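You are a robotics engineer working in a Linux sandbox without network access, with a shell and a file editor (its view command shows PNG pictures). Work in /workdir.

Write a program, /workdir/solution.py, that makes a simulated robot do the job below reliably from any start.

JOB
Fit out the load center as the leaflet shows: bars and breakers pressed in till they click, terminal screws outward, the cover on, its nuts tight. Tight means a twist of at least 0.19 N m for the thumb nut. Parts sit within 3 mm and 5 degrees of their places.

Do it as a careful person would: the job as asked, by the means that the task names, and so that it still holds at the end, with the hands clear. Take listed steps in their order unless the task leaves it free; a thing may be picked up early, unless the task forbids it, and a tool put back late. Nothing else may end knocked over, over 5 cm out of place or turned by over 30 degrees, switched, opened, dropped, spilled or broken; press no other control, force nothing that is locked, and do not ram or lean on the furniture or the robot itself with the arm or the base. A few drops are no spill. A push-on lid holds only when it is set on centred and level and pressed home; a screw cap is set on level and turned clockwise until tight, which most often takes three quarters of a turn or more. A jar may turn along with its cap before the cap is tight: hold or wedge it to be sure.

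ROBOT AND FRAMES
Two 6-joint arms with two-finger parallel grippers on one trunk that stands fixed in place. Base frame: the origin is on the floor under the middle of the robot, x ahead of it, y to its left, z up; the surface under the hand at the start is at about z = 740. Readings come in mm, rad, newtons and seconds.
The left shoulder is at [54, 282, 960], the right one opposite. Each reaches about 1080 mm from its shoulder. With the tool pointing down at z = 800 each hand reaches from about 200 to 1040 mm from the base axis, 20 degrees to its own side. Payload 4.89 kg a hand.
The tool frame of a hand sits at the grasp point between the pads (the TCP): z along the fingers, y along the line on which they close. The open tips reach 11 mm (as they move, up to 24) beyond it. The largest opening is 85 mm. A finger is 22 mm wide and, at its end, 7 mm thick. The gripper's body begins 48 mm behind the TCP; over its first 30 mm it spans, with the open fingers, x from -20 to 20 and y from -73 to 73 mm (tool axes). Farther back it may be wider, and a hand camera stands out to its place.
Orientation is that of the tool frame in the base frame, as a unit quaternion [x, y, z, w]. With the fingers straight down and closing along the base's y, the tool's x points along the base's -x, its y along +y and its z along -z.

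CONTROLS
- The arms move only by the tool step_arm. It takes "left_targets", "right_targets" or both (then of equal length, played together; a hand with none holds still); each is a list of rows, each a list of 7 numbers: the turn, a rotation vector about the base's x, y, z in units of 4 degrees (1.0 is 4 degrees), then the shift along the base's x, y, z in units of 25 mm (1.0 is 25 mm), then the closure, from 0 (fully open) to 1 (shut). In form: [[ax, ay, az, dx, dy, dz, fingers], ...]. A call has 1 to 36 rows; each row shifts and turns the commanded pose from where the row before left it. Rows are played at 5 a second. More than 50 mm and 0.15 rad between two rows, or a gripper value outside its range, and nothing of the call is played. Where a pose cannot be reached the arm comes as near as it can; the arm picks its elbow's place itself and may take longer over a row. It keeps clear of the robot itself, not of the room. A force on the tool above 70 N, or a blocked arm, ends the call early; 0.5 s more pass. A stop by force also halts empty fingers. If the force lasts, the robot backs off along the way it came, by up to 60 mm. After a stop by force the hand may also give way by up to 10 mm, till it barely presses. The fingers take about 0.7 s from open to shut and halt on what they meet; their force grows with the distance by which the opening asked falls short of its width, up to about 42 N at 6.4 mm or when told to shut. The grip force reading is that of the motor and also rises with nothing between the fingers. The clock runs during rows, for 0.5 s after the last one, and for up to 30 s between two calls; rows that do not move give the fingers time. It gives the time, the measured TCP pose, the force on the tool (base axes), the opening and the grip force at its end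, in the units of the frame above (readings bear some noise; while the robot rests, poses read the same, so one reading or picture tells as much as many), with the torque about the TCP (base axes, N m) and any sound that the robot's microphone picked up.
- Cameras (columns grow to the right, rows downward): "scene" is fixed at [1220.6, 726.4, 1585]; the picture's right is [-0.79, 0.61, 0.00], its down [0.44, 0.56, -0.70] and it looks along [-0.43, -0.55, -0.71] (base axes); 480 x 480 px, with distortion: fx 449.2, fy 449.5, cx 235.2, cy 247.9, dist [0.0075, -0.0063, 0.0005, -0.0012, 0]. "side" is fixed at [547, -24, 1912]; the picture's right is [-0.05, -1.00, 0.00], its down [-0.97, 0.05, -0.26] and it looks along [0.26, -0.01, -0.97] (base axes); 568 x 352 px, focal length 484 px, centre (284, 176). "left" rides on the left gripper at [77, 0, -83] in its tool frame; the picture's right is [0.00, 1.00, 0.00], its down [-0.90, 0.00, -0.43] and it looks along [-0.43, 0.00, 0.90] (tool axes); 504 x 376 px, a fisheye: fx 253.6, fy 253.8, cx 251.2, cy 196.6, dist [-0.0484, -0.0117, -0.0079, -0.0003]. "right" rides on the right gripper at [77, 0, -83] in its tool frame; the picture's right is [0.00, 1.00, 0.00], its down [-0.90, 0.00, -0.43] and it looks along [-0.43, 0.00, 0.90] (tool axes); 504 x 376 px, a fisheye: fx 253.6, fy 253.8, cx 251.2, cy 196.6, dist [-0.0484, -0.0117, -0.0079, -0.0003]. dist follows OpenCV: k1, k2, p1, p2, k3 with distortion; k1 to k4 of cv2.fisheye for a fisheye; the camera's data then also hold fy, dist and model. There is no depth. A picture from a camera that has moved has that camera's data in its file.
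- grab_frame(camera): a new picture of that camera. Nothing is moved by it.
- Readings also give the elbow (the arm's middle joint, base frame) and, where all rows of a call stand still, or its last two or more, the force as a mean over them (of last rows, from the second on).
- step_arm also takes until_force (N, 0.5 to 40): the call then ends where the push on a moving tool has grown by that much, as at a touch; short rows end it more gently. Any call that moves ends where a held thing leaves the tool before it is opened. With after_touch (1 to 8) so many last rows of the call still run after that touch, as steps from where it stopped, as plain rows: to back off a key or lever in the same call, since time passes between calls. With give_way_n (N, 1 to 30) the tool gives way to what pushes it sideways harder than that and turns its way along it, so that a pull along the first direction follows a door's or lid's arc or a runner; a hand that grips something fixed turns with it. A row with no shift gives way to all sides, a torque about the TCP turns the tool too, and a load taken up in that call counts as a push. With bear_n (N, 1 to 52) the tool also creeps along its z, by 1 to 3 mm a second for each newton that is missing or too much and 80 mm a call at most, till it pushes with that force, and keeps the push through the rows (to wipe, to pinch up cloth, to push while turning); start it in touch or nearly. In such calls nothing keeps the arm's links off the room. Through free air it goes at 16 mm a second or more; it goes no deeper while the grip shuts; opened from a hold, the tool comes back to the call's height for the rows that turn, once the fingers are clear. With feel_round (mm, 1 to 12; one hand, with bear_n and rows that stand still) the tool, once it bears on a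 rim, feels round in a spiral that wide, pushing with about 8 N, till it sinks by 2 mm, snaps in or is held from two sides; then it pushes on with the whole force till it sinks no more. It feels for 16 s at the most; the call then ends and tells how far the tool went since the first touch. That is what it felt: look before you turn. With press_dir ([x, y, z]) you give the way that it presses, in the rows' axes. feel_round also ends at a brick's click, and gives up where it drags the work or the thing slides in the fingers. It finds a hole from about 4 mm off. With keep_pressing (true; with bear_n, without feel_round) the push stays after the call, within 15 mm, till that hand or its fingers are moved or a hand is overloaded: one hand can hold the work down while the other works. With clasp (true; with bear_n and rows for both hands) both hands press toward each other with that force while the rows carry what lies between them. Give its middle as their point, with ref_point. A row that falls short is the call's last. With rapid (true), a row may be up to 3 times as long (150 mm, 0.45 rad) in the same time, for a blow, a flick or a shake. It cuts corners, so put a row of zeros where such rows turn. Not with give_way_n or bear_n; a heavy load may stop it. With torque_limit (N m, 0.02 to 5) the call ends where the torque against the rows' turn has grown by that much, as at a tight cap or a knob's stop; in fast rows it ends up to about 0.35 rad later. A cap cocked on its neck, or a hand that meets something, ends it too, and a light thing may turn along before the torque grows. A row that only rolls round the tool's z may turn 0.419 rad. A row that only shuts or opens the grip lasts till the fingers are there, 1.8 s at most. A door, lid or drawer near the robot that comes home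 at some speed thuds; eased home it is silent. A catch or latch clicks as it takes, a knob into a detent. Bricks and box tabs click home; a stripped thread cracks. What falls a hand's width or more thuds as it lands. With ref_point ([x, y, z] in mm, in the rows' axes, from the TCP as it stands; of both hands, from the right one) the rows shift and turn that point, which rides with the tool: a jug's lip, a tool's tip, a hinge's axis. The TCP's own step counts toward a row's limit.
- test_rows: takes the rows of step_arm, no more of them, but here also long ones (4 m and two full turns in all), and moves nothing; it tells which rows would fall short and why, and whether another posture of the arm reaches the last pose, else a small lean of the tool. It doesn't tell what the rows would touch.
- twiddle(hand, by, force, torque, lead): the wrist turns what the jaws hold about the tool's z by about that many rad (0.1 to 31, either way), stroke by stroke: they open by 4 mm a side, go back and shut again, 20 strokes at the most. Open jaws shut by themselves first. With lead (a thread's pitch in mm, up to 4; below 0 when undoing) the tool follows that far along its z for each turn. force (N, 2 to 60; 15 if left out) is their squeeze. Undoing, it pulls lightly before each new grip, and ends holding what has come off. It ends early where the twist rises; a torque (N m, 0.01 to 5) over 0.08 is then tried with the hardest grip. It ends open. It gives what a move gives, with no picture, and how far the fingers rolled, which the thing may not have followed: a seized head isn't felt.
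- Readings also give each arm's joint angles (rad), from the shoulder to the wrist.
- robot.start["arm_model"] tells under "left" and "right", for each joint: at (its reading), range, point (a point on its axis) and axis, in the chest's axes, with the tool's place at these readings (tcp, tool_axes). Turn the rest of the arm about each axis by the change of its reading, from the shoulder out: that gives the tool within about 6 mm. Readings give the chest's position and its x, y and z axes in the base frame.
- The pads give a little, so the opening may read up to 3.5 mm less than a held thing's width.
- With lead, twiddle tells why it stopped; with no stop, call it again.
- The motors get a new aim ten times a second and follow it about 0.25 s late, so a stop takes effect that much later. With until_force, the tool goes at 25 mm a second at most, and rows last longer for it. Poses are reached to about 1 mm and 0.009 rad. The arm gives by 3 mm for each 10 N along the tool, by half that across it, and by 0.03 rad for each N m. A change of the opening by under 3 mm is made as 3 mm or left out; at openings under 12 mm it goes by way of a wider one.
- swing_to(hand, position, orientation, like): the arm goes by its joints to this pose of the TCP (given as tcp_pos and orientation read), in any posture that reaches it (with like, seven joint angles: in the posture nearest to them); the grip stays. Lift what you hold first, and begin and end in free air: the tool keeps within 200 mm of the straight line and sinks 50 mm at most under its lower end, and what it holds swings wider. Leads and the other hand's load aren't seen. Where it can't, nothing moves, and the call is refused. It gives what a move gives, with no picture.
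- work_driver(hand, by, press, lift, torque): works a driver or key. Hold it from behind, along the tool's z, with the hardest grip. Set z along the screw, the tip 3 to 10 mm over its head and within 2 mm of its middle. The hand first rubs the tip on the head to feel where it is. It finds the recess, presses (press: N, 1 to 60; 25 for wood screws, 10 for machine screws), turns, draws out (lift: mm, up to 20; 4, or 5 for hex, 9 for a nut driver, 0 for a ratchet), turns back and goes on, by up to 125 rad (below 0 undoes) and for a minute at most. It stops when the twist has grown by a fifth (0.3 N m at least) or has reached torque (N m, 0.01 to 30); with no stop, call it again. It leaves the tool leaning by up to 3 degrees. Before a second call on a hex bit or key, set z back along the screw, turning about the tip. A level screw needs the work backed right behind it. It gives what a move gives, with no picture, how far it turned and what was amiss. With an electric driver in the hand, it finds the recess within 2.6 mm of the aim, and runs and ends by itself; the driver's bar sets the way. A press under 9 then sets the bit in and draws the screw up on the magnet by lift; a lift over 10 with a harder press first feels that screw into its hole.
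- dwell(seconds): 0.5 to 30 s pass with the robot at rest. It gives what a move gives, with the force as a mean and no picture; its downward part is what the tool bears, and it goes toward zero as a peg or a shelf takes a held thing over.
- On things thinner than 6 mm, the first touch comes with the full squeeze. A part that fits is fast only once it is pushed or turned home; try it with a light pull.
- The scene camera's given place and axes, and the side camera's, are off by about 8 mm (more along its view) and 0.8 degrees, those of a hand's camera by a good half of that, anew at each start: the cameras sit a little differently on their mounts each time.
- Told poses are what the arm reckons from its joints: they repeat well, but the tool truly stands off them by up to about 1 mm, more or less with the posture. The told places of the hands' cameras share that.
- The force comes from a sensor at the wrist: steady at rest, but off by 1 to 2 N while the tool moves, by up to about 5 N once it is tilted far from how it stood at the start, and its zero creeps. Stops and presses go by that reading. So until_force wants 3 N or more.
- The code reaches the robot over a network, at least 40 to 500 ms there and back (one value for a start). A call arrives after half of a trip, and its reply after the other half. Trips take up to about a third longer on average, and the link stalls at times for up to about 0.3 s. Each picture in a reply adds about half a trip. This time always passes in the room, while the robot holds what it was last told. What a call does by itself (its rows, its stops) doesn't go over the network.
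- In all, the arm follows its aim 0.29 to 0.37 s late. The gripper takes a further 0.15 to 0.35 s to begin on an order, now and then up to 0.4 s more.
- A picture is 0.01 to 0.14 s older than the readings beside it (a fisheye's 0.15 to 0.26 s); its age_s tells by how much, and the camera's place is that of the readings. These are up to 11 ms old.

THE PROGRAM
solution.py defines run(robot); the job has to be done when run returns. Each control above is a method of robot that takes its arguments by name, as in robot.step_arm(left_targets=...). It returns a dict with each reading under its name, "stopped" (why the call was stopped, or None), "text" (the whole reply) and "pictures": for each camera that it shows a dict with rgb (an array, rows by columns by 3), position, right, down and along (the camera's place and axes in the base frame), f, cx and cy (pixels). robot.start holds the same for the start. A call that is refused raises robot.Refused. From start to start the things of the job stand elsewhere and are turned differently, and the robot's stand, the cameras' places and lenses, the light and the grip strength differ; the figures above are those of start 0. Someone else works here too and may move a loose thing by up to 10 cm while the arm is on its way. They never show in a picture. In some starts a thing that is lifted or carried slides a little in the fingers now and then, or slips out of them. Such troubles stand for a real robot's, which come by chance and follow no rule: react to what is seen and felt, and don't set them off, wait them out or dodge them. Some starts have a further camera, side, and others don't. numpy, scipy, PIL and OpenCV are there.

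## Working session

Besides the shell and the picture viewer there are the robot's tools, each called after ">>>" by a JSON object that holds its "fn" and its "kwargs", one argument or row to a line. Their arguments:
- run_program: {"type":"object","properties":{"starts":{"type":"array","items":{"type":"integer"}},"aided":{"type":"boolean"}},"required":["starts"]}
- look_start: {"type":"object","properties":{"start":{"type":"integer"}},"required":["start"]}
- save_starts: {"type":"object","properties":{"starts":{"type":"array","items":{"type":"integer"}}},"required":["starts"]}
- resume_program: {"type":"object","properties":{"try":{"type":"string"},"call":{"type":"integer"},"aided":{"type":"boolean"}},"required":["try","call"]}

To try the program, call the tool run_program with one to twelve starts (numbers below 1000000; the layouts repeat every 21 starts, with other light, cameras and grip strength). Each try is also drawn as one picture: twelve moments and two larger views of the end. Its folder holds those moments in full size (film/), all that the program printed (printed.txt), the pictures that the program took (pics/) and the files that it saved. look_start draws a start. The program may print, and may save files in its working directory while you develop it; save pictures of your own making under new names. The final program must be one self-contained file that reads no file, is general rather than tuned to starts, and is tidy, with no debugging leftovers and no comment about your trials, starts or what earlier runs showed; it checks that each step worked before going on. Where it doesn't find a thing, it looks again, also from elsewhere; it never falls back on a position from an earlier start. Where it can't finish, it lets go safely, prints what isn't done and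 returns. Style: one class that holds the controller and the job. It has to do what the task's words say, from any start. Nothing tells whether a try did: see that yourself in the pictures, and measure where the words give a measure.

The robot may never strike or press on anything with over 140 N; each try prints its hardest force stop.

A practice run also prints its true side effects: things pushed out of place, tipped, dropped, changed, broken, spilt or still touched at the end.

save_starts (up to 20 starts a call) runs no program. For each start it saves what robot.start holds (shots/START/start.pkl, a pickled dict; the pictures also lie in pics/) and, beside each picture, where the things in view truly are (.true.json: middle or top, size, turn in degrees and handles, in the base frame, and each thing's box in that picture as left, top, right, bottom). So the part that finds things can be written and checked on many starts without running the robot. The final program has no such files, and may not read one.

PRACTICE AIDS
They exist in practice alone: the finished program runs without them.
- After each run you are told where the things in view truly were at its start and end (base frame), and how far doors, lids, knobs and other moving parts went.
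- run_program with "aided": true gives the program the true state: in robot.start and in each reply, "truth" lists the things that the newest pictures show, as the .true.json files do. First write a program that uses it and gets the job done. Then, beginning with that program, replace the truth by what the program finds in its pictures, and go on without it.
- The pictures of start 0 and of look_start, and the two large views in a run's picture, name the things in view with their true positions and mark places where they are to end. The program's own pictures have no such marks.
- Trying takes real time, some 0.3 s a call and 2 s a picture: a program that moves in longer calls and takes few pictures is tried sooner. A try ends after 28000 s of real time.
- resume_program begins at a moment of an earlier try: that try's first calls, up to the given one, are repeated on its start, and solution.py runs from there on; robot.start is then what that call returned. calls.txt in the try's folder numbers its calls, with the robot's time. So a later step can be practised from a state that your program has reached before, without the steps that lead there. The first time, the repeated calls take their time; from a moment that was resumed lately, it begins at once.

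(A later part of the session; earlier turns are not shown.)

```bash
cd /workdir; ls; wc -l src/*.py; cat mk.sh
```

```text
__pycache__
base.py
core.py
ex1.py
fitbox.py
fitparts.py
mk.sh
models.py
pics
runs
shots
solution.py
src
src_v1
src_v2
start0
tmp
tools.py
vis.py
vw.py
  532 src/a_helpers.py
  745 src/b_job.py
   71 src/c_dev.py
 1348 total
#!/bin/bash
# mk.sh [extra.py]  -> development build ; mk.sh final -> clean build
cd /workdir
cat src/a_helpers.py src/b_job.py > core.py
if [ "$1" = final ]; then cp core.py solution.py; else cat core.py $1 src/c_dev.py > solution.py; fi
python3 -m py_compile solution.py
```

```bash
cd /workdir; cat src/a_helpers.py
```

```text
"""Fit out a load center with two arms and the cameras on their hands.

Lengths are in mm and angles in degrees. Poses are 4 x 4 matrices. Each thing is described by a few
coloured blocks, which serve to find it in a picture, to measure its pose and to keep clear of it.
"""
from functools import cache
from types import SimpleNamespace

import cv2
import numpy as np
from scipy.spatial.transform import Rotation


# ---------------------------------------------------------------------------------------- poses

def frame(xyz=(0, 0, 0), rotation=np.eye(3)):
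    pose = np.eye(4)
    pose[:3, :3], pose[:3, 3] = rotation, xyz
    return pose


def nudge(x=0., y=0., z=0., rx=0., ry=0., rz=0.):
    """The pose made of a shift and a rotation vector."""
    return frame((x, y, z), Rotation.from_rotvec([rx, ry, rz], degrees=True).as_matrix())


def unnudge(pose):
    return np.r_[pose[:3, 3], Rotation.from_matrix(pose[:3, :3]).as_rotvec(degrees=True)]


def inv(pose):
    return np.linalg.inv(pose)


def move(pose, points):
    return np.asarray(points, float) @ pose[:3, :3].T + pose[:3, 3]


def raised(pose, by):
    return frame((0, 0, by)) @ pose


def at_height(pose, z):
    return raised(pose, z - pose[2, 3])


def bearing(vector):
    return np.degrees(np.arctan2(vector[1], vector[0]))


def along(angle):
    return np.array([np.cos(np.radians(angle)), np.sin(np.radians(angle))])


def wrap(angle):
    return (angle + 180) % 360 - 180


def tool_pose(xyz, yaw=0., lean=(0., 0.)):
    """Fingers down and turned by yaw, then leaned so that they point toward +x and +y."""
    return nudge(*xyz, lean[1], -lean[0]) @ nudge(rz=yaw) @ nudge(ry=180)


def tool_angles(pose):
    """The yaw and lean from which tool_pose makes this orientation."""
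    z = pose[:3, 2]
    lean = along(bearing(z)) * np.degrees(np.arccos(np.clip(-z[2], -1, 1)))
    return bearing((nudge(rx=-lean[1], ry=lean[0]) @ pose)[:2, 0] * -1), lean


# --------------------------------------------------------------------------------------- shapes

TAN = np.array([190., 160., 118.])
BLACK, CHARCOAL, SLATE = (45, 42, 38), (56, 52, 48), (76, 70, 65)
GREY, STEEL, WHITE = (190, 186, 180), (200, 196, 190), (240, 238, 232)
BLUE, YELLOW, RED, GREEN = (95, 145, 225), (228, 205, 55), (235, 50, 42), (55, 170, 72)
COPPER, BRASS, BORE = (205, 110, 58), (195, 142, 42), (70, 45, 12)


def block(x, y, z, colour, edges=True, disc=False):
    """A cuboid, or an upright cylinder, by its spans; a single number spans both ways."""
    spans = np.array([sorted(s) if np.ndim(s) else (-s, s) for s in (x, y, z)], float)
    return [*spans[:, 0], *spans[:, 1], *colour, edges, disc]


def peg(x, y, radius, z, colour, edges=True):
    return block((x - radius, x + radius), (y - radius, y + radius), z, colour, edges, disc=True)


def corners(row):
    ring = along(np.arange(0, 360, 30)).T if row[10] else np.array([(1, 1), (1, -1), (-1, -1), (-1, 1)])
    flat = (row[:2] + row[3:5] + ring * (row[3:5] - row[:2])) / 2
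    return np.vstack([np.insert(flat, 2, z, 1) for z in row[[2, 5]]])


def surface(blocks, gap):
    """Patches on the outside of the blocks, about gap apart."""
    patches = []
    for row in blocks:
        middle, half = (row[:3] + row[3:6]) / 2, (row[3:6] - row[:3]) / 2
        counts = np.ceil(2 * half / gap)
        for axis in range(3):
            ticks = [(-1., 1.) if k == axis else (np.arange(count) * 2 + 1) / count - 1 for k, count in enumerate(counts)]
            share = np.stack(np.meshgrid(*ticks), -1).reshape(-1, 3)
            normal = share * np.eye(3)[axis]
            if row[10]:
                share[:, :2] *= (np.abs(share[:, :2]).max(1) / (np.hypot(*share[:, :2].T) + 1e-9))[:, None]
                normal = normal if axis == 2 else share * [1, 1, 0]
            area = np.prod(np.delete(2 * half / counts, axis))
            patches.append(np.c_[middle + half * share, normal, np.tile([area, *row[6:9]], (len(share), 1))])
    patches = np.vstack(patches)
    scaled = np.abs((patches[:, None, :3] + .05 * patches[:, None, 3:6]) * 2 - blocks[:, :3] - blocks[:, 3:6])
    scaled /= blocks[:, 3:6] - blocks[:, :3]
    buried = (scaled.max(-1) < 1) & (np.linalg.norm(scaled[..., :2], axis=-1) * blocks[:, 10] < 1)
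    patches = patches[~buried.any(1)]
    colours, paint = np.unique(patches[:, 7:], axis=0, return_inverse=True)
    return SimpleNamespace(points=patches[:, :3], normals=patches[:, 3:6], areas=patches[:, 6],
                           colours=colours, paint=paint.ravel())


def kind(name, family, blocks, keys, grain, turn_step, symmetry=1):
    """keys: the blocks by which it is searched for, on a grid of grain mm and turn_step degrees."""
    blocks = np.array(blocks, float)
    half, skin = blocks[:, 3:6].max(0) / [1, 1, 2], surface(blocks, 2 * grain + 1)
    return SimpleNamespace(name=name, family=family, blocks=blocks, keys=keys, grain=grain, turn_step=turn_step,
                           symmetry=symmetry, half=half, middle=half * [0, 0, 1], skin=skin,
                           key=(skin.colours == blocks[0, 6:9]).all(1).argmax(),
                           corners=np.vstack([corners(row) for row in blocks]))


def breaker(name, colour, poles):
    """The terminal screws lie toward +x."""
    half = 12.5 + (poles - 1) * PITCH / 2
    blocks = [block(22, half, (45, 57), colour), block(38, half, (0, 45), CHARCOAL),
              block((1.6, 8.6), half - 7.5, (57, 65.5), BLACK)]
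    blocks += [peg(30, (k - (poles - 1) / 2) * PITCH, 4.5, (45, 46), STEEL, edges=False) for k in range(poles)]
    return kind(name, 'breaker', blocks, [0], 2., 10)


def bar(name, colour, foot):
    blocks = [block(50, 6, (6, 19), colour), block(50, 6, (0, 6), foot)]
    for x in np.linspace(-43, 43, 8):
        blocks += [peg(x, 0, 3.3, (19, 21), STEEL), block((x - 2, x + 2), 6.1, (10.5, 14.5), CHARCOAL, edges=False)]
    return kind(name, 'bar', blocks, [0], 2., 6, symmetry=2)


def cover():
    """The label lies toward -y."""
    sheet = (0, 2.6)
    blocks = [block(34.7, (-155, -95.5), (2.6, 2.7), YELLOW), block(5.6, 50, (27, 35.5), CHARCOAL, edges=False),
              block(17.5, 80, sheet, GREY), block(64.8, (-170, -80), sheet, GREY),
              block(64.8, (80, 95), sheet, GREY), block(64.8, (149, 170), sheet, GREY)]
    for s in (1, -1):
        blocks += [block((s * 64.8, s * 115), 170, sheet, GREY), block((s * 24, s * 64.8), (95, 149), sheet, GREY)]
    return kind('cover', 'cover', blocks, [0, 1, 6, 8], 4., 3)


def box():
    """The holders of the bars lie toward -y, the socket of the main breaker toward +y."""
    blocks = [block(85.4, 82.7, (3, 13.4), SLATE), block(54.8, (-117.1, -94.9), (3, 34.4), WHITE),
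              block(54.8, (-153.4, -131.2), (3, 34.4), GREEN), block(43.6, (90.7, 153.6), (3, 17.4), CHARCOAL),
              block(113, 168, (0, 3), GREY, edges=False), block(2.8, 80, (13.4, 27), BLACK, edges=False)]
    for s in (1, -1):
        blocks += [block((s * 113, s * 115), 170, (0, RIM), GREY), block(115, (s * 168, s * 170), (0, RIM), GREY),
                   block((s * 3, s * 24.4), 78.5, (13.4, 13.7), COPPER),
                   block((s * 80.2, s * 85.4), 83.1, (13.4, 19.4), STEEL)]
        blocks += [block((s * 81.7, s * 115), (t * 136.7, t * 170), (RIM - 8, RIM), GREY) for t in (1, -1)]
    blocks += [peg(x, y, 3, (RIM, 78.5), STEEL, edges=False) for x, y in STUDS]
    return kind('box', 'box', blocks, [0, 1, 2, 3], 4., 3)


def tip(opening):
    """How far the fingertips reach beyond the tool's centre point."""
    return np.sqrt(57.5 ** 2 - (opening / 2 - 5.7) ** 2) - 33


def gripper(opening):
    """The hand as its camera sees it; only the pads have exact edges."""
    y, z = opening / 2 + .35, tip(opening) - .2
    blocks = [block(20, 40, (-90, -48), BLACK, edges=False), block(37, 37, (-200, -82), BLACK, edges=False)]
    for s in (1, -1):
        blocks += [block(10.6, (s * y, s * (y + 6.5)), (z - 37.5, z), CHARCOAL),
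                   block(9, (s * (y + 6.5), s * (y + 14)), (z - 38, z - 5), CHARCOAL, edges=False),
                   block(15, (s * (y + 1), s * (y + 32)), (z - 62, z - 36), CHARCOAL, edges=False),
                   block(20, (s * (y + 1), s * 73), (-90, z - 55), CHARCOAL, edges=False)]
    return np.array(blocks, float)


PITCH = 26.2
RIM = 61.1
STUDS = (-97, 152), (97, -152), (97, 152), (-97, -152)
BOX, COVER = box(), cover()
NUT = kind('thumb nut', 'nut', [peg(0, 0, 13, (0, 14), BRASS), peg(0, 0, 3.2, (-.1, 14.1), BORE)], [0, 1], 1., 360)
NEUTRAL, GROUND = bar('neutral bar', STEEL, WHITE), bar('ground bar', COPPER, GREEN)
MAIN, DOUBLE = breaker('main breaker', GREEN, 2), breaker('red breaker', RED, 2)
B15, B20, TANDEM = (breaker(name + ' breaker', colour, 1)
                    for name, colour in (('blue', BLUE), ('yellow', YELLOW), ('white', WHITE)))
MOUNT = frame((77, 0, -82.5), Rotation.from_euler('zyx', [90, -25.5, 0], degrees=True).as_matrix())


def cast(blocks, origin, rays):
    """Where rays first hit the blocks: the distance, the block, and the axis of the face."""
    rays = np.where(np.abs(rays) < 1e-9, 1e-9, rays)[:, None, :]
    a, b = (blocks[:, :3] - origin) / rays, (blocks[:, 3:6] - origin) / rays
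    enter, leave = np.minimum(a, b), np.maximum(a, b)
    for k in np.flatnonzero(blocks[:, 10]):
        offset, flat = origin[:2] - (blocks[k, :2] + blocks[k, 3:5]) / 2, rays[:, 0, :2]
        square = (flat ** 2).sum(1)
        middle = -flat @ offset / square
        chord = middle ** 2 + ((blocks[k, 3] - blocks[k, 0]) ** 2 / 4 - offset @ offset) / square
        chord = np.sign(chord) * np.sqrt(np.abs(chord))
        enter[:, k, :2], leave[:, k, :2] = (middle - chord)[:, None], (middle + chord)[:, None]
    distance = enter.max(-1)
    distance = np.where((distance <= leave.min(-1)) & (distance > 0), distance, np.inf)
    ray, hit = np.arange(len(distance)), distance.argmin(1)
    return distance[ray, hit], hit, enter[ray, hit].argmax(-1)


def render(blocks, origin, rays, up):
    """The colours that the rays meet, lit from above, and how far away."""
    distance, hit, axis = cast(blocks, origin, rays)
    return blocks[hit, 6:9] * (.62 + .38 * up[axis, None] ** 2), distance


def outline(blocks, gap):
    """Points along the edges of the blocks, with the edges' directions."""
    points, directions = [], []
    for row in blocks[blocks[:, 9] > 0]:
        low, size = row[:3], row[3:6] - row[:3]
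        if row[10]:
            ring = along(np.arange(0, 360, 15)).T
            for z in (0, 1):
                points.append(low + size * np.c_[(ring + 1) / 2, np.full(len(ring), z)])
                directions.append(np.c_[-ring[:, 1], ring[:, 0], np.zeros(len(ring))])
            continue
        for axis in np.flatnonzero(size >= 5):
            count = max(1, int((size[axis] - 3) / gap))
            share = (1.5 + (np.arange(count) + .5) / count * (size[axis] - 3)) / size[axis]
            for corner in ((0, 0), (0, 1), (1, 0), (1, 1)):
                points.append(low + size * np.insert(np.tile(np.array(corner, float), (count, 1)), axis, share, 1))
                directions.append(np.tile(np.eye(3)[axis], (count, 1)))
    return np.vstack(points), np.vstack(directions)


# ------------------------------------------------------------------------------------- pictures

def bend(view, angle):
    return np.polyval([*view.k[::-1], 1], angle ** 2)


def to_pixels(view, points):
    """Fisheye projection of points given in the camera's axes."""
    radius = np.maximum(np.hypot(points[..., 0], points[..., 1]), 1e-9)
    angle = np.minimum(np.arctan2(radius, points[..., 2]), 1.3)
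    return view.c + view.f * points[..., :2] * (angle * bend(view, angle) / radius)[..., None]


def to_rays(view, pixels):
    flat = (pixels - view.c) / view.f
    angle = radius = np.maximum(np.linalg.norm(flat, axis=-1), 1e-9)
    for _ in range(8):
        angle = np.minimum(radius / bend(view, angle), 1.3)
    return np.concatenate([flat * (np.sin(angle) / radius)[..., None], np.cos(angle)[..., None]], -1)


def sample(image, pixels):
    pixels = np.ascontiguousarray(pixels, np.float32)
    if pixels.ndim == 2:
        return sample(image, pixels[None])[0] if len(pixels) else np.zeros((0, *image.shape[2:]))
    return cv2.remap(image, pixels, None, cv2.INTER_LINEAR)


def balance(rgb):
    """Even out brightness and colour cast by the look of the table."""
    rgb = rgb.astype(np.float32)
    r, g, b = np.moveaxis(rgb, -1, 0)
    table = (r > 100) & (r < 250) & (g > .72 * r) & (g < .95 * r) & (b > .55 * g) & (b < .86 * g)
    return rgb * (TAN / np.median(rgb[table], 0)).astype(np.float32) if table.mean() > .02 else rgb


def free_pixels(view, camera=None, opening=0.):
    """The pixels that the lens covers and, if the camera's pose in the tool is given, no finger hides."""
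    height, width = view.rgb.shape[:2]
    grid = np.stack(np.meshgrid(np.arange(1., width + 2, 3), np.arange(1., height + 2, 3)), -1)
    hidden = np.linalg.norm(grid - view.c, axis=-1) > 240
    if camera is not None:
        rays = to_rays(view, grid.reshape(-1, 2)) @ camera[:3, :3].T
        hidden |= np.isfinite(cast(gripper(opening), camera[:3, 3], rays)[0]).reshape(hidden.shape)
    hidden = cv2.dilate(hidden.astype(np.uint8), np.ones((3, 3), np.uint8))
    free = np.kron(1 - hidden, np.ones((3, 3)))[:height, :width].astype(np.float32)
    free[:4] = free[-4:] = free[:, :4] = free[:, -4:] = 0
    return free


def unhidden(view, pixels, distance):
    """Which points, given by their pixels and distances, are hidden neither by the fingers nor by known things."""
    return (sample(view.free, pixels) > .99) & (distance < sample(view.behind, pixels)[..., 3] + 4)


def tone(rgb):
    """Colours on a scale on which hue counts for much and shading for little."""
    rgb = np.log(np.asarray(rgb, np.float32) + 40)
    return rgb - .72 * rgb.mean(-1, keepdims=True)


def likeness(rgb, colour):
    """How much pixels look like a colour, from 0 to 1."""
    spread = .12 + .5 * np.linalg.norm(tone(colour) - tone(TAN), axis=-1)
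    return np.exp(-(np.linalg.norm(tone(rgb) - tone(colour), axis=-1) / np.minimum(spread, .42)) ** 2)


def find_edges(view, blocks, pose, reach, gap):
    """Match the visible edges of blocks, at a pose in the camera's axes, to edges within reach pixels."""
    points, directions = outline(blocks, gap)
    origin = inv(pose)[:3, 3]
    distance = np.linalg.norm(points - origin, axis=1)
    pixels = to_pixels(view, move(pose, points))
    seen = unhidden(view, pixels, distance)
    seen[seen] = cast(blocks, origin, ((points - origin) / distance[:, None])[seen])[0] > distance[seen] - .3
    points, directions, distance, pixels = points[seen], directions[seen], distance[seen], pixels[seen]
    tangent = to_pixels(view, move(pose, points + directions)) - pixels
    length = np.linalg.norm(tangent, axis=1) + 1e-9
    tangent /= length[:, None]
    normal = tangent[:, ::-1] * [1, -1]
    side = []
    for s in (-2.2, -.15, .15, 2.2):
        colour, depth = render(blocks, origin, to_rays(view, pixels + s * normal) @ pose[:3, :3], (view.pose @ pose)[2, :3])
        side.append(np.where(np.isfinite(depth)[:, None], colour, sample(view.behind, pixels + 2.2 * np.sign(s) * normal)[:, :3]))
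    contrast = np.linalg.norm(side[2] - side[1], axis=1)
    clutter = np.linalg.norm(side[0] - side[1], axis=1) + np.linalg.norm(side[2] - side[3], axis=1)
    clean = (contrast > 40) & (clutter < .3 * contrast) & (length * distance > .35 * view.f[0])
    points, pixels, tangent, normal = points[clean], pixels[clean], tangent[clean], normal[clean]
    if not len(points):
        return SimpleNamespace(points=points, pixels=pixels, normal=normal, weight=np.zeros(0))
    shifts = np.arange(-reach - 1.5, reach + 1.6, .5)
    line = pixels[:, None] + shifts[:, None] * normal[:, None]
    profile = sum(sample(view.rgb, line + s * tangent[:, None]) for s in (-1, 0, 1)) / 3
    change, expected = tone(profile[:, 4:]) - tone(profile[:, :-4]), (tone(side[2]) - tone(side[1]))[clean, None]
    agreement = (change * expected).sum(-1) / (np.linalg.norm(change, axis=-1) * np.linalg.norm(expected, axis=-1) + 1e-9)
    slope = np.linalg.norm(profile[:, 4:] - profile[:, :-4], axis=-1) / 2 * np.clip(.5 + agreement, 0, 1)
    before, here, after, shifts = slope[:, :-2], slope[:, 1:-1], slope[:, 2:], shifts[3:-3]
    peak = (here >= before) & (here > after)
    best = np.arange(len(points)), np.where(peak, here * np.exp(-.5 * (shifts / reach) ** 2), -1e9).argmax(1)
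    curve = np.minimum(before[best] - 2 * here[best] + after[best], -1e-6)
    shift = shifts[best[1]] + .25 * np.clip((before[best] - after[best]) / curve, -1, 1)
    return SimpleNamespace(points=points, pixels=pixels + shift[:, None] * normal, normal=normal,
                           weight=np.clip((here[best] - 6) / 20, 0, 1) * peak[best])


def fit_edges(sights, poses_of, start, spread, reaches, gap=3.):
    """Fit parameters to the edges in several (view, blocks); poses_of gives the blocks' poses in each camera.

    spread is how far from zero each parameter is expected to lie. Also returns the share of matched edges.
    """
    values, prior = np.array(start, float), np.diag(1 / np.array(spread, float) ** 2)
    for reach in reaches:
        found = [find_edges(view, blocks, pose, reach, gap) for (view, blocks), pose in zip(sights, poses_of(values))]
        strength = np.concatenate([edges.weight for edges in found])

        def misses(trial):
            return np.concatenate([((to_pixels(view, move(pose, e.points)) - e.pixels) * e.normal).sum(1)
                                   for (view, _), pose, e in zip(sights, poses_of(trial), found)])
        for _ in range(3):
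            miss = misses(values)
            slopes = np.stack([(misses(values + 1e-3 * unit) - miss) / 1e-3 for unit in np.eye(len(values))], 1)
            weight = strength / (1 + (2 * miss / reach) ** 2) ** 2
            values -= np.linalg.solve(slopes.T @ (slopes * weight[:, None]) + prior,
                                      slopes.T @ (miss * weight) + prior @ values)
    tolerance = 1.5 if len(sights) == 1 else 2.
    return values, ((strength > .2) & (np.abs(misses(values)) < tolerance)).sum() / (len(strength) + 3)


def resemblance(view, shape, pose):
    """How well the view shows a thing at a pose, from 0 to 1, and which share of its top is in sight."""
    skin = shape.skin
    top = skin.normals @ pose[2, :3] > .55
    points, paint, pose = skin.points[top], skin.paint[top], inv(view.pose) @ pose
    origin, pixels = inv(pose)[:3, 3], to_pixels(view, move(pose, points))
    free = unhidden(view, pixels, np.linalg.norm(points - origin, axis=1))
    seen = free & (cast(shape.blocks, origin, points - origin)[0] > .999)
    scores = [likeness(sample(view.rgb, pixels[seen & (paint == k)]), colour).mean()
              for k, colour in enumerate(skin.colours) if (seen & (paint == k)).sum() > 2]
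    return np.mean(scores or [0.]), free.mean()


def search(view, shape, ground, middle, radius):
    """Poses at which the key colours of a thing stand out in the view, best first."""
    ticks = np.arange(-radius - shape.half.max(), radius + shape.half.max(), shape.grain)
    grid = np.stack(np.meshgrid(middle[0] + ticks, middle[1] + ticks, indexing='ij'), -1)
    margin = max(3 * shape.grain, 4)
    size = int((np.hypot(*np.abs(shape.blocks[shape.keys][:, :5]).max(0)[[3, 4]]) + margin) / shape.grain) + 1
    window = np.stack(np.meshgrid(*[np.arange(-size, size + 1) * shape.grain] * 2, indexing='ij'), -1)
    turns = np.arange(0, 180 if len(shape.keys) == 1 else 360, shape.turn_step)
    scores = np.zeros((len(turns), len(ticks), len(ticks)), np.float32)
    for row in shape.blocks[shape.keys]:
        pixels = to_pixels(view, move(inv(view.pose), np.insert(grid, 2, ground + row[5], -1)))
        paint = likeness(sample(view.rgb, pixels), row[6:9]) * sample(view.free, pixels)
        for score, turn in zip(scores, turns):
            offset = window @ nudge(rz=turn)[:2, :2] - (row[:2] + row[3:5]) / 2
            half = (row[3:5] - row[:2]) / 2
            beyond = np.linalg.norm(offset, axis=-1) - half[0] if row[10] else (np.abs(offset) - half).max(-1)
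            inside, around = beyond <= 0, (beyond > 0) & (beyond <= margin)
            kernel = (inside / inside.sum() - around / around.sum()) / len(shape.keys)
            score += cv2.filter2D(paint.astype(np.float32), -1, kernel, borderType=cv2.BORDER_CONSTANT)
    best = scores.max(0)
    peaks = (best == cv2.dilate(best, np.ones((size, size), np.uint8))) & (best > .15)
    peaks &= np.linalg.norm(grid - middle[:2], axis=-1) < radius
    return [(best[i, j], nudge(*grid[i, j], ground, rz=turns[scores[:, i, j].argmax()]))
            for i, j in sorted(zip(*np.nonzero(peaks)), key=lambda peak: -best[peak])]


def refine(views, shape, pose, leeway=6., free=(0, 1, 5)):
    """A pose fitted to edges within leeway mm, and the share of them that were found.

    free picks the shifts and turns that may change; as a rule the thing only slides over the table.
    """
    middle = frame(move(pose, shape.middle))

    def placed(v):
        return middle @ nudge(*v @ np.eye(6)[list(free)]) @ inv(middle) @ pose
    nearest = min(np.linalg.norm(move(pose, 2 * shape.middle) - view.pose[:3, 3]) / view.f[0] for view in views)
    values, matched = fit_edges([(view, shape.blocks) for view in views], lambda v: [inv(view.pose) @ placed(v) for view in views],
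                                np.zeros(len(free)), [8] * len(free), np.geomspace(max(5, leeway / nearest), 2, 4),
                                min(3, shape.half[1] / 3))
    return placed(values), matched


def altered(record, **changes):
    return SimpleNamespace(**{**vars(record), **changes})


def without_glare(view, shape):
    """The view with the glare that brass and copper can throw put back to their colour."""
    red, green, blue = np.moveaxis(view.raw.astype(int), -1, 0)
    if shape is NUT:
        glare, colour = cv2.dilate(np.uint8(green > 240), np.ones((2, 2), np.uint8)) > 0, BRASS
    elif shape is GROUND:
        glare, colour = (red > 240) & (red > blue + 70) & (red > green + 15), COPPER
    else:
        return view
    return altered(view, rgb=np.where(glare[..., None], np.float32(colour), view.rgb))


def centre(part):
    return move(part.pose, part.shape.middle)


def with_backdrop(view, parts, ground, memories=()):
    """The view with the colours and distances that it would show if only the known parts stood on the table.

    The colours come from remembered views that saw the same points, else from the blocks.
    """
    height, width = view.free.shape
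    grid = np.stack(np.meshgrid(np.arange(.5, width, 2), np.arange(.5, height, 2)), -1)
    rays, origin = to_rays(view, grid) @ view.pose[:3, :3].T, view.pose[:3, 3]
    known = np.float32(np.dstack([np.broadcast_to(TAN, rays.shape), (origin[2] - ground) / np.maximum(-rays[..., 2], .1)]))
    for part in parts:
        near = np.linalg.norm(np.cross(rays, centre(part) - origin), axis=-1) < np.linalg.norm(part.shape.half)
        drawn = np.c_[render(part.shape.blocks, move(inv(part.pose), origin), rays[near] @ part.pose[:3, :3], part.pose[2, :3])]
        known[near] = np.where(drawn[:, 3:] < known[near][:, 3:], drawn, known[near])
    points, seen, least = origin + rays * known[..., 3:], tone(sample(view.rgb, grid)), np.inf
    for old in memories:
        local = np.float32(move(inv(old.pose), points))
        pixels = to_pixels(old, local)
        colour, gap = sample(old.rgb, pixels), sample(old.behind, pixels)[..., 3] - np.linalg.norm(local, axis=-1)
        miss = np.where((sample(old.free, pixels) > .99) & (np.abs(gap) < 6), np.linalg.norm(tone(colour) - seen, axis=-1), np.inf)
        known[miss < least, :3], least = colour[miss < least], np.minimum(least, miss)
    return altered(view, behind=cv2.resize(known, (width, height), interpolation=cv2.INTER_NEAREST))


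def evidence(view, shape):
    """For each colour of a shape, how much better it explains each pixel than the backdrop does, from -1 to 1."""
    seen = tone(view.rgb)

    def distance(colour, shades):
        return np.min([np.linalg.norm(seen - tone(colour * shade), axis=-1) for shade in shades], 0)
    rival = np.minimum(distance(view.behind[..., :3], (.6, .8, 1.05)), .4)
    layers = [np.clip((rival - distance(colour, (TAN / 340, .55, .8, 1.1))) / .12, -1, 1) for colour in shape.skin.colours]
    return np.stack([cv2.GaussianBlur(layer * view.free, (0, 0), 1) for layer in layers])


def support(view, layers, points, paint):
    """The evidence for points of given colours, and the rays from the camera to them."""
    rays = np.float32(points - view.pose[:3, 3])
    pixels = np.int32(to_pixels(view, rays @ np.float32(view.pose[:3, :3])) + .5)
    column, row = np.clip(pixels[..., 0], 0, layers.shape[2] - 1), np.clip(pixels[..., 1], 0, layers.shape[1] - 1)
    distance = np.linalg.norm(rays, axis=-1)
    return layers[paint, row, column] * (distance < view.behind[row, column, 3] + 5), rays / distance[..., None]


def clues(sights, shape, middle, radius):
    """The points round a spot on the table at which several (view, evidence) show the key colour, best first."""
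    ticks = np.arange(-radius, radius, 4.)
    grid = middle + np.stack(np.meshgrid(ticks, ticks, (6, 13, 22, 32, 42, 52, 64, 78, 92, 106), indexing='ij'), -1)
    votes = np.sort([support(view, layers, grid, shape.key)[0] for view, layers in sights], 0)
    scores = cv2.GaussianBlur(votes[-2] + np.maximum(votes, -.4).sum(0) / 3, (0, 0), 1)
    best = scores.max(-1)
    peaks = (best == cv2.dilate(best, np.ones((17, 17), np.uint8))) & (best > .2)
    return [grid[i, j, scores[i, j].argmax()] for i, j in sorted(zip(*np.nonzero(peaks)), key=lambda peak: -best[peak])]


def agreement(sights, shape, turns, places, count, floor):
    """How much of the evidence a thing explains at each of many poses, by about count patches of its skin.

    Patches that would lie under the map of heights called floor count against it.
    """
    skin, total = shape.skin, 0
    some = slice(None, None, len(skin.areas) // count + 1)
    points = np.float32(skin.points[some] @ turns.swapaxes(1, 2) + places[:, None])
    normals = np.float32(skin.normals[some] @ turns.swapaxes(1, 2))
    for view, layers in sights:
        value, rays = support(view, layers, points, skin.paint[some])
        total += value * np.maximum(-(normals * rays).sum(-1), 0) * 4 / len(sights)
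    return (total - 2 * (points[..., 2] < under(floor, points) - 3)) @ skin.areas[some] / skin.areas[some].sum()


def rummage(sights, shape, clue, ground, floor):
    """A few poses, however tipped, that best explain the evidence round a clue."""
    random, keyed = np.random.default_rng(0), shape.skin.points[shape.skin.paint == shape.key] - shape.middle
    turns = Rotation.random(6000, random_state=0).as_matrix()
    spots = clue - (turns @ random.choice(keyed, 6000)[..., None])[..., 0]
    for step, kept in enumerate((120, 120, 80, 80, 50, 50, 30, 30, 20, 20, 12, 12, 8, 8, 4)):
        brood, spread = min(1 + 9 * step, 12), .84 ** step
        noise = random.normal(size=(len(spots), brood, 6)) * (np.arange(brood) > 0)[:, None] * spread
        swing = Rotation.from_rotvec(noise[..., 3:].reshape(-1, 3) * 12 / shape.half.max()).as_matrix()
        turns, spots = swing @ np.repeat(turns, brood, 0), (spots[:, None] + 7 * noise[..., :3]).reshape(-1, 3)
        spots[:, 2] = np.maximum(spots[:, 2], ground - (turns[:, 2] @ (shape.corners - shape.middle).T).min(1))
        scores = agreement(sights, shape, turns, spots - turns @ shape.middle, 120 if step < 4 else 400, floor)
        best = scores.reshape(-1, brood).argmax(1) + np.arange(0, len(scores), brood)
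        best = best[np.argsort(-scores[best])[:kept]]
        turns, spots = turns[best], spots[best]
    return [frame(spot - turn @ shape.middle, turn) for turn, spot in zip(turns, spots)]
```

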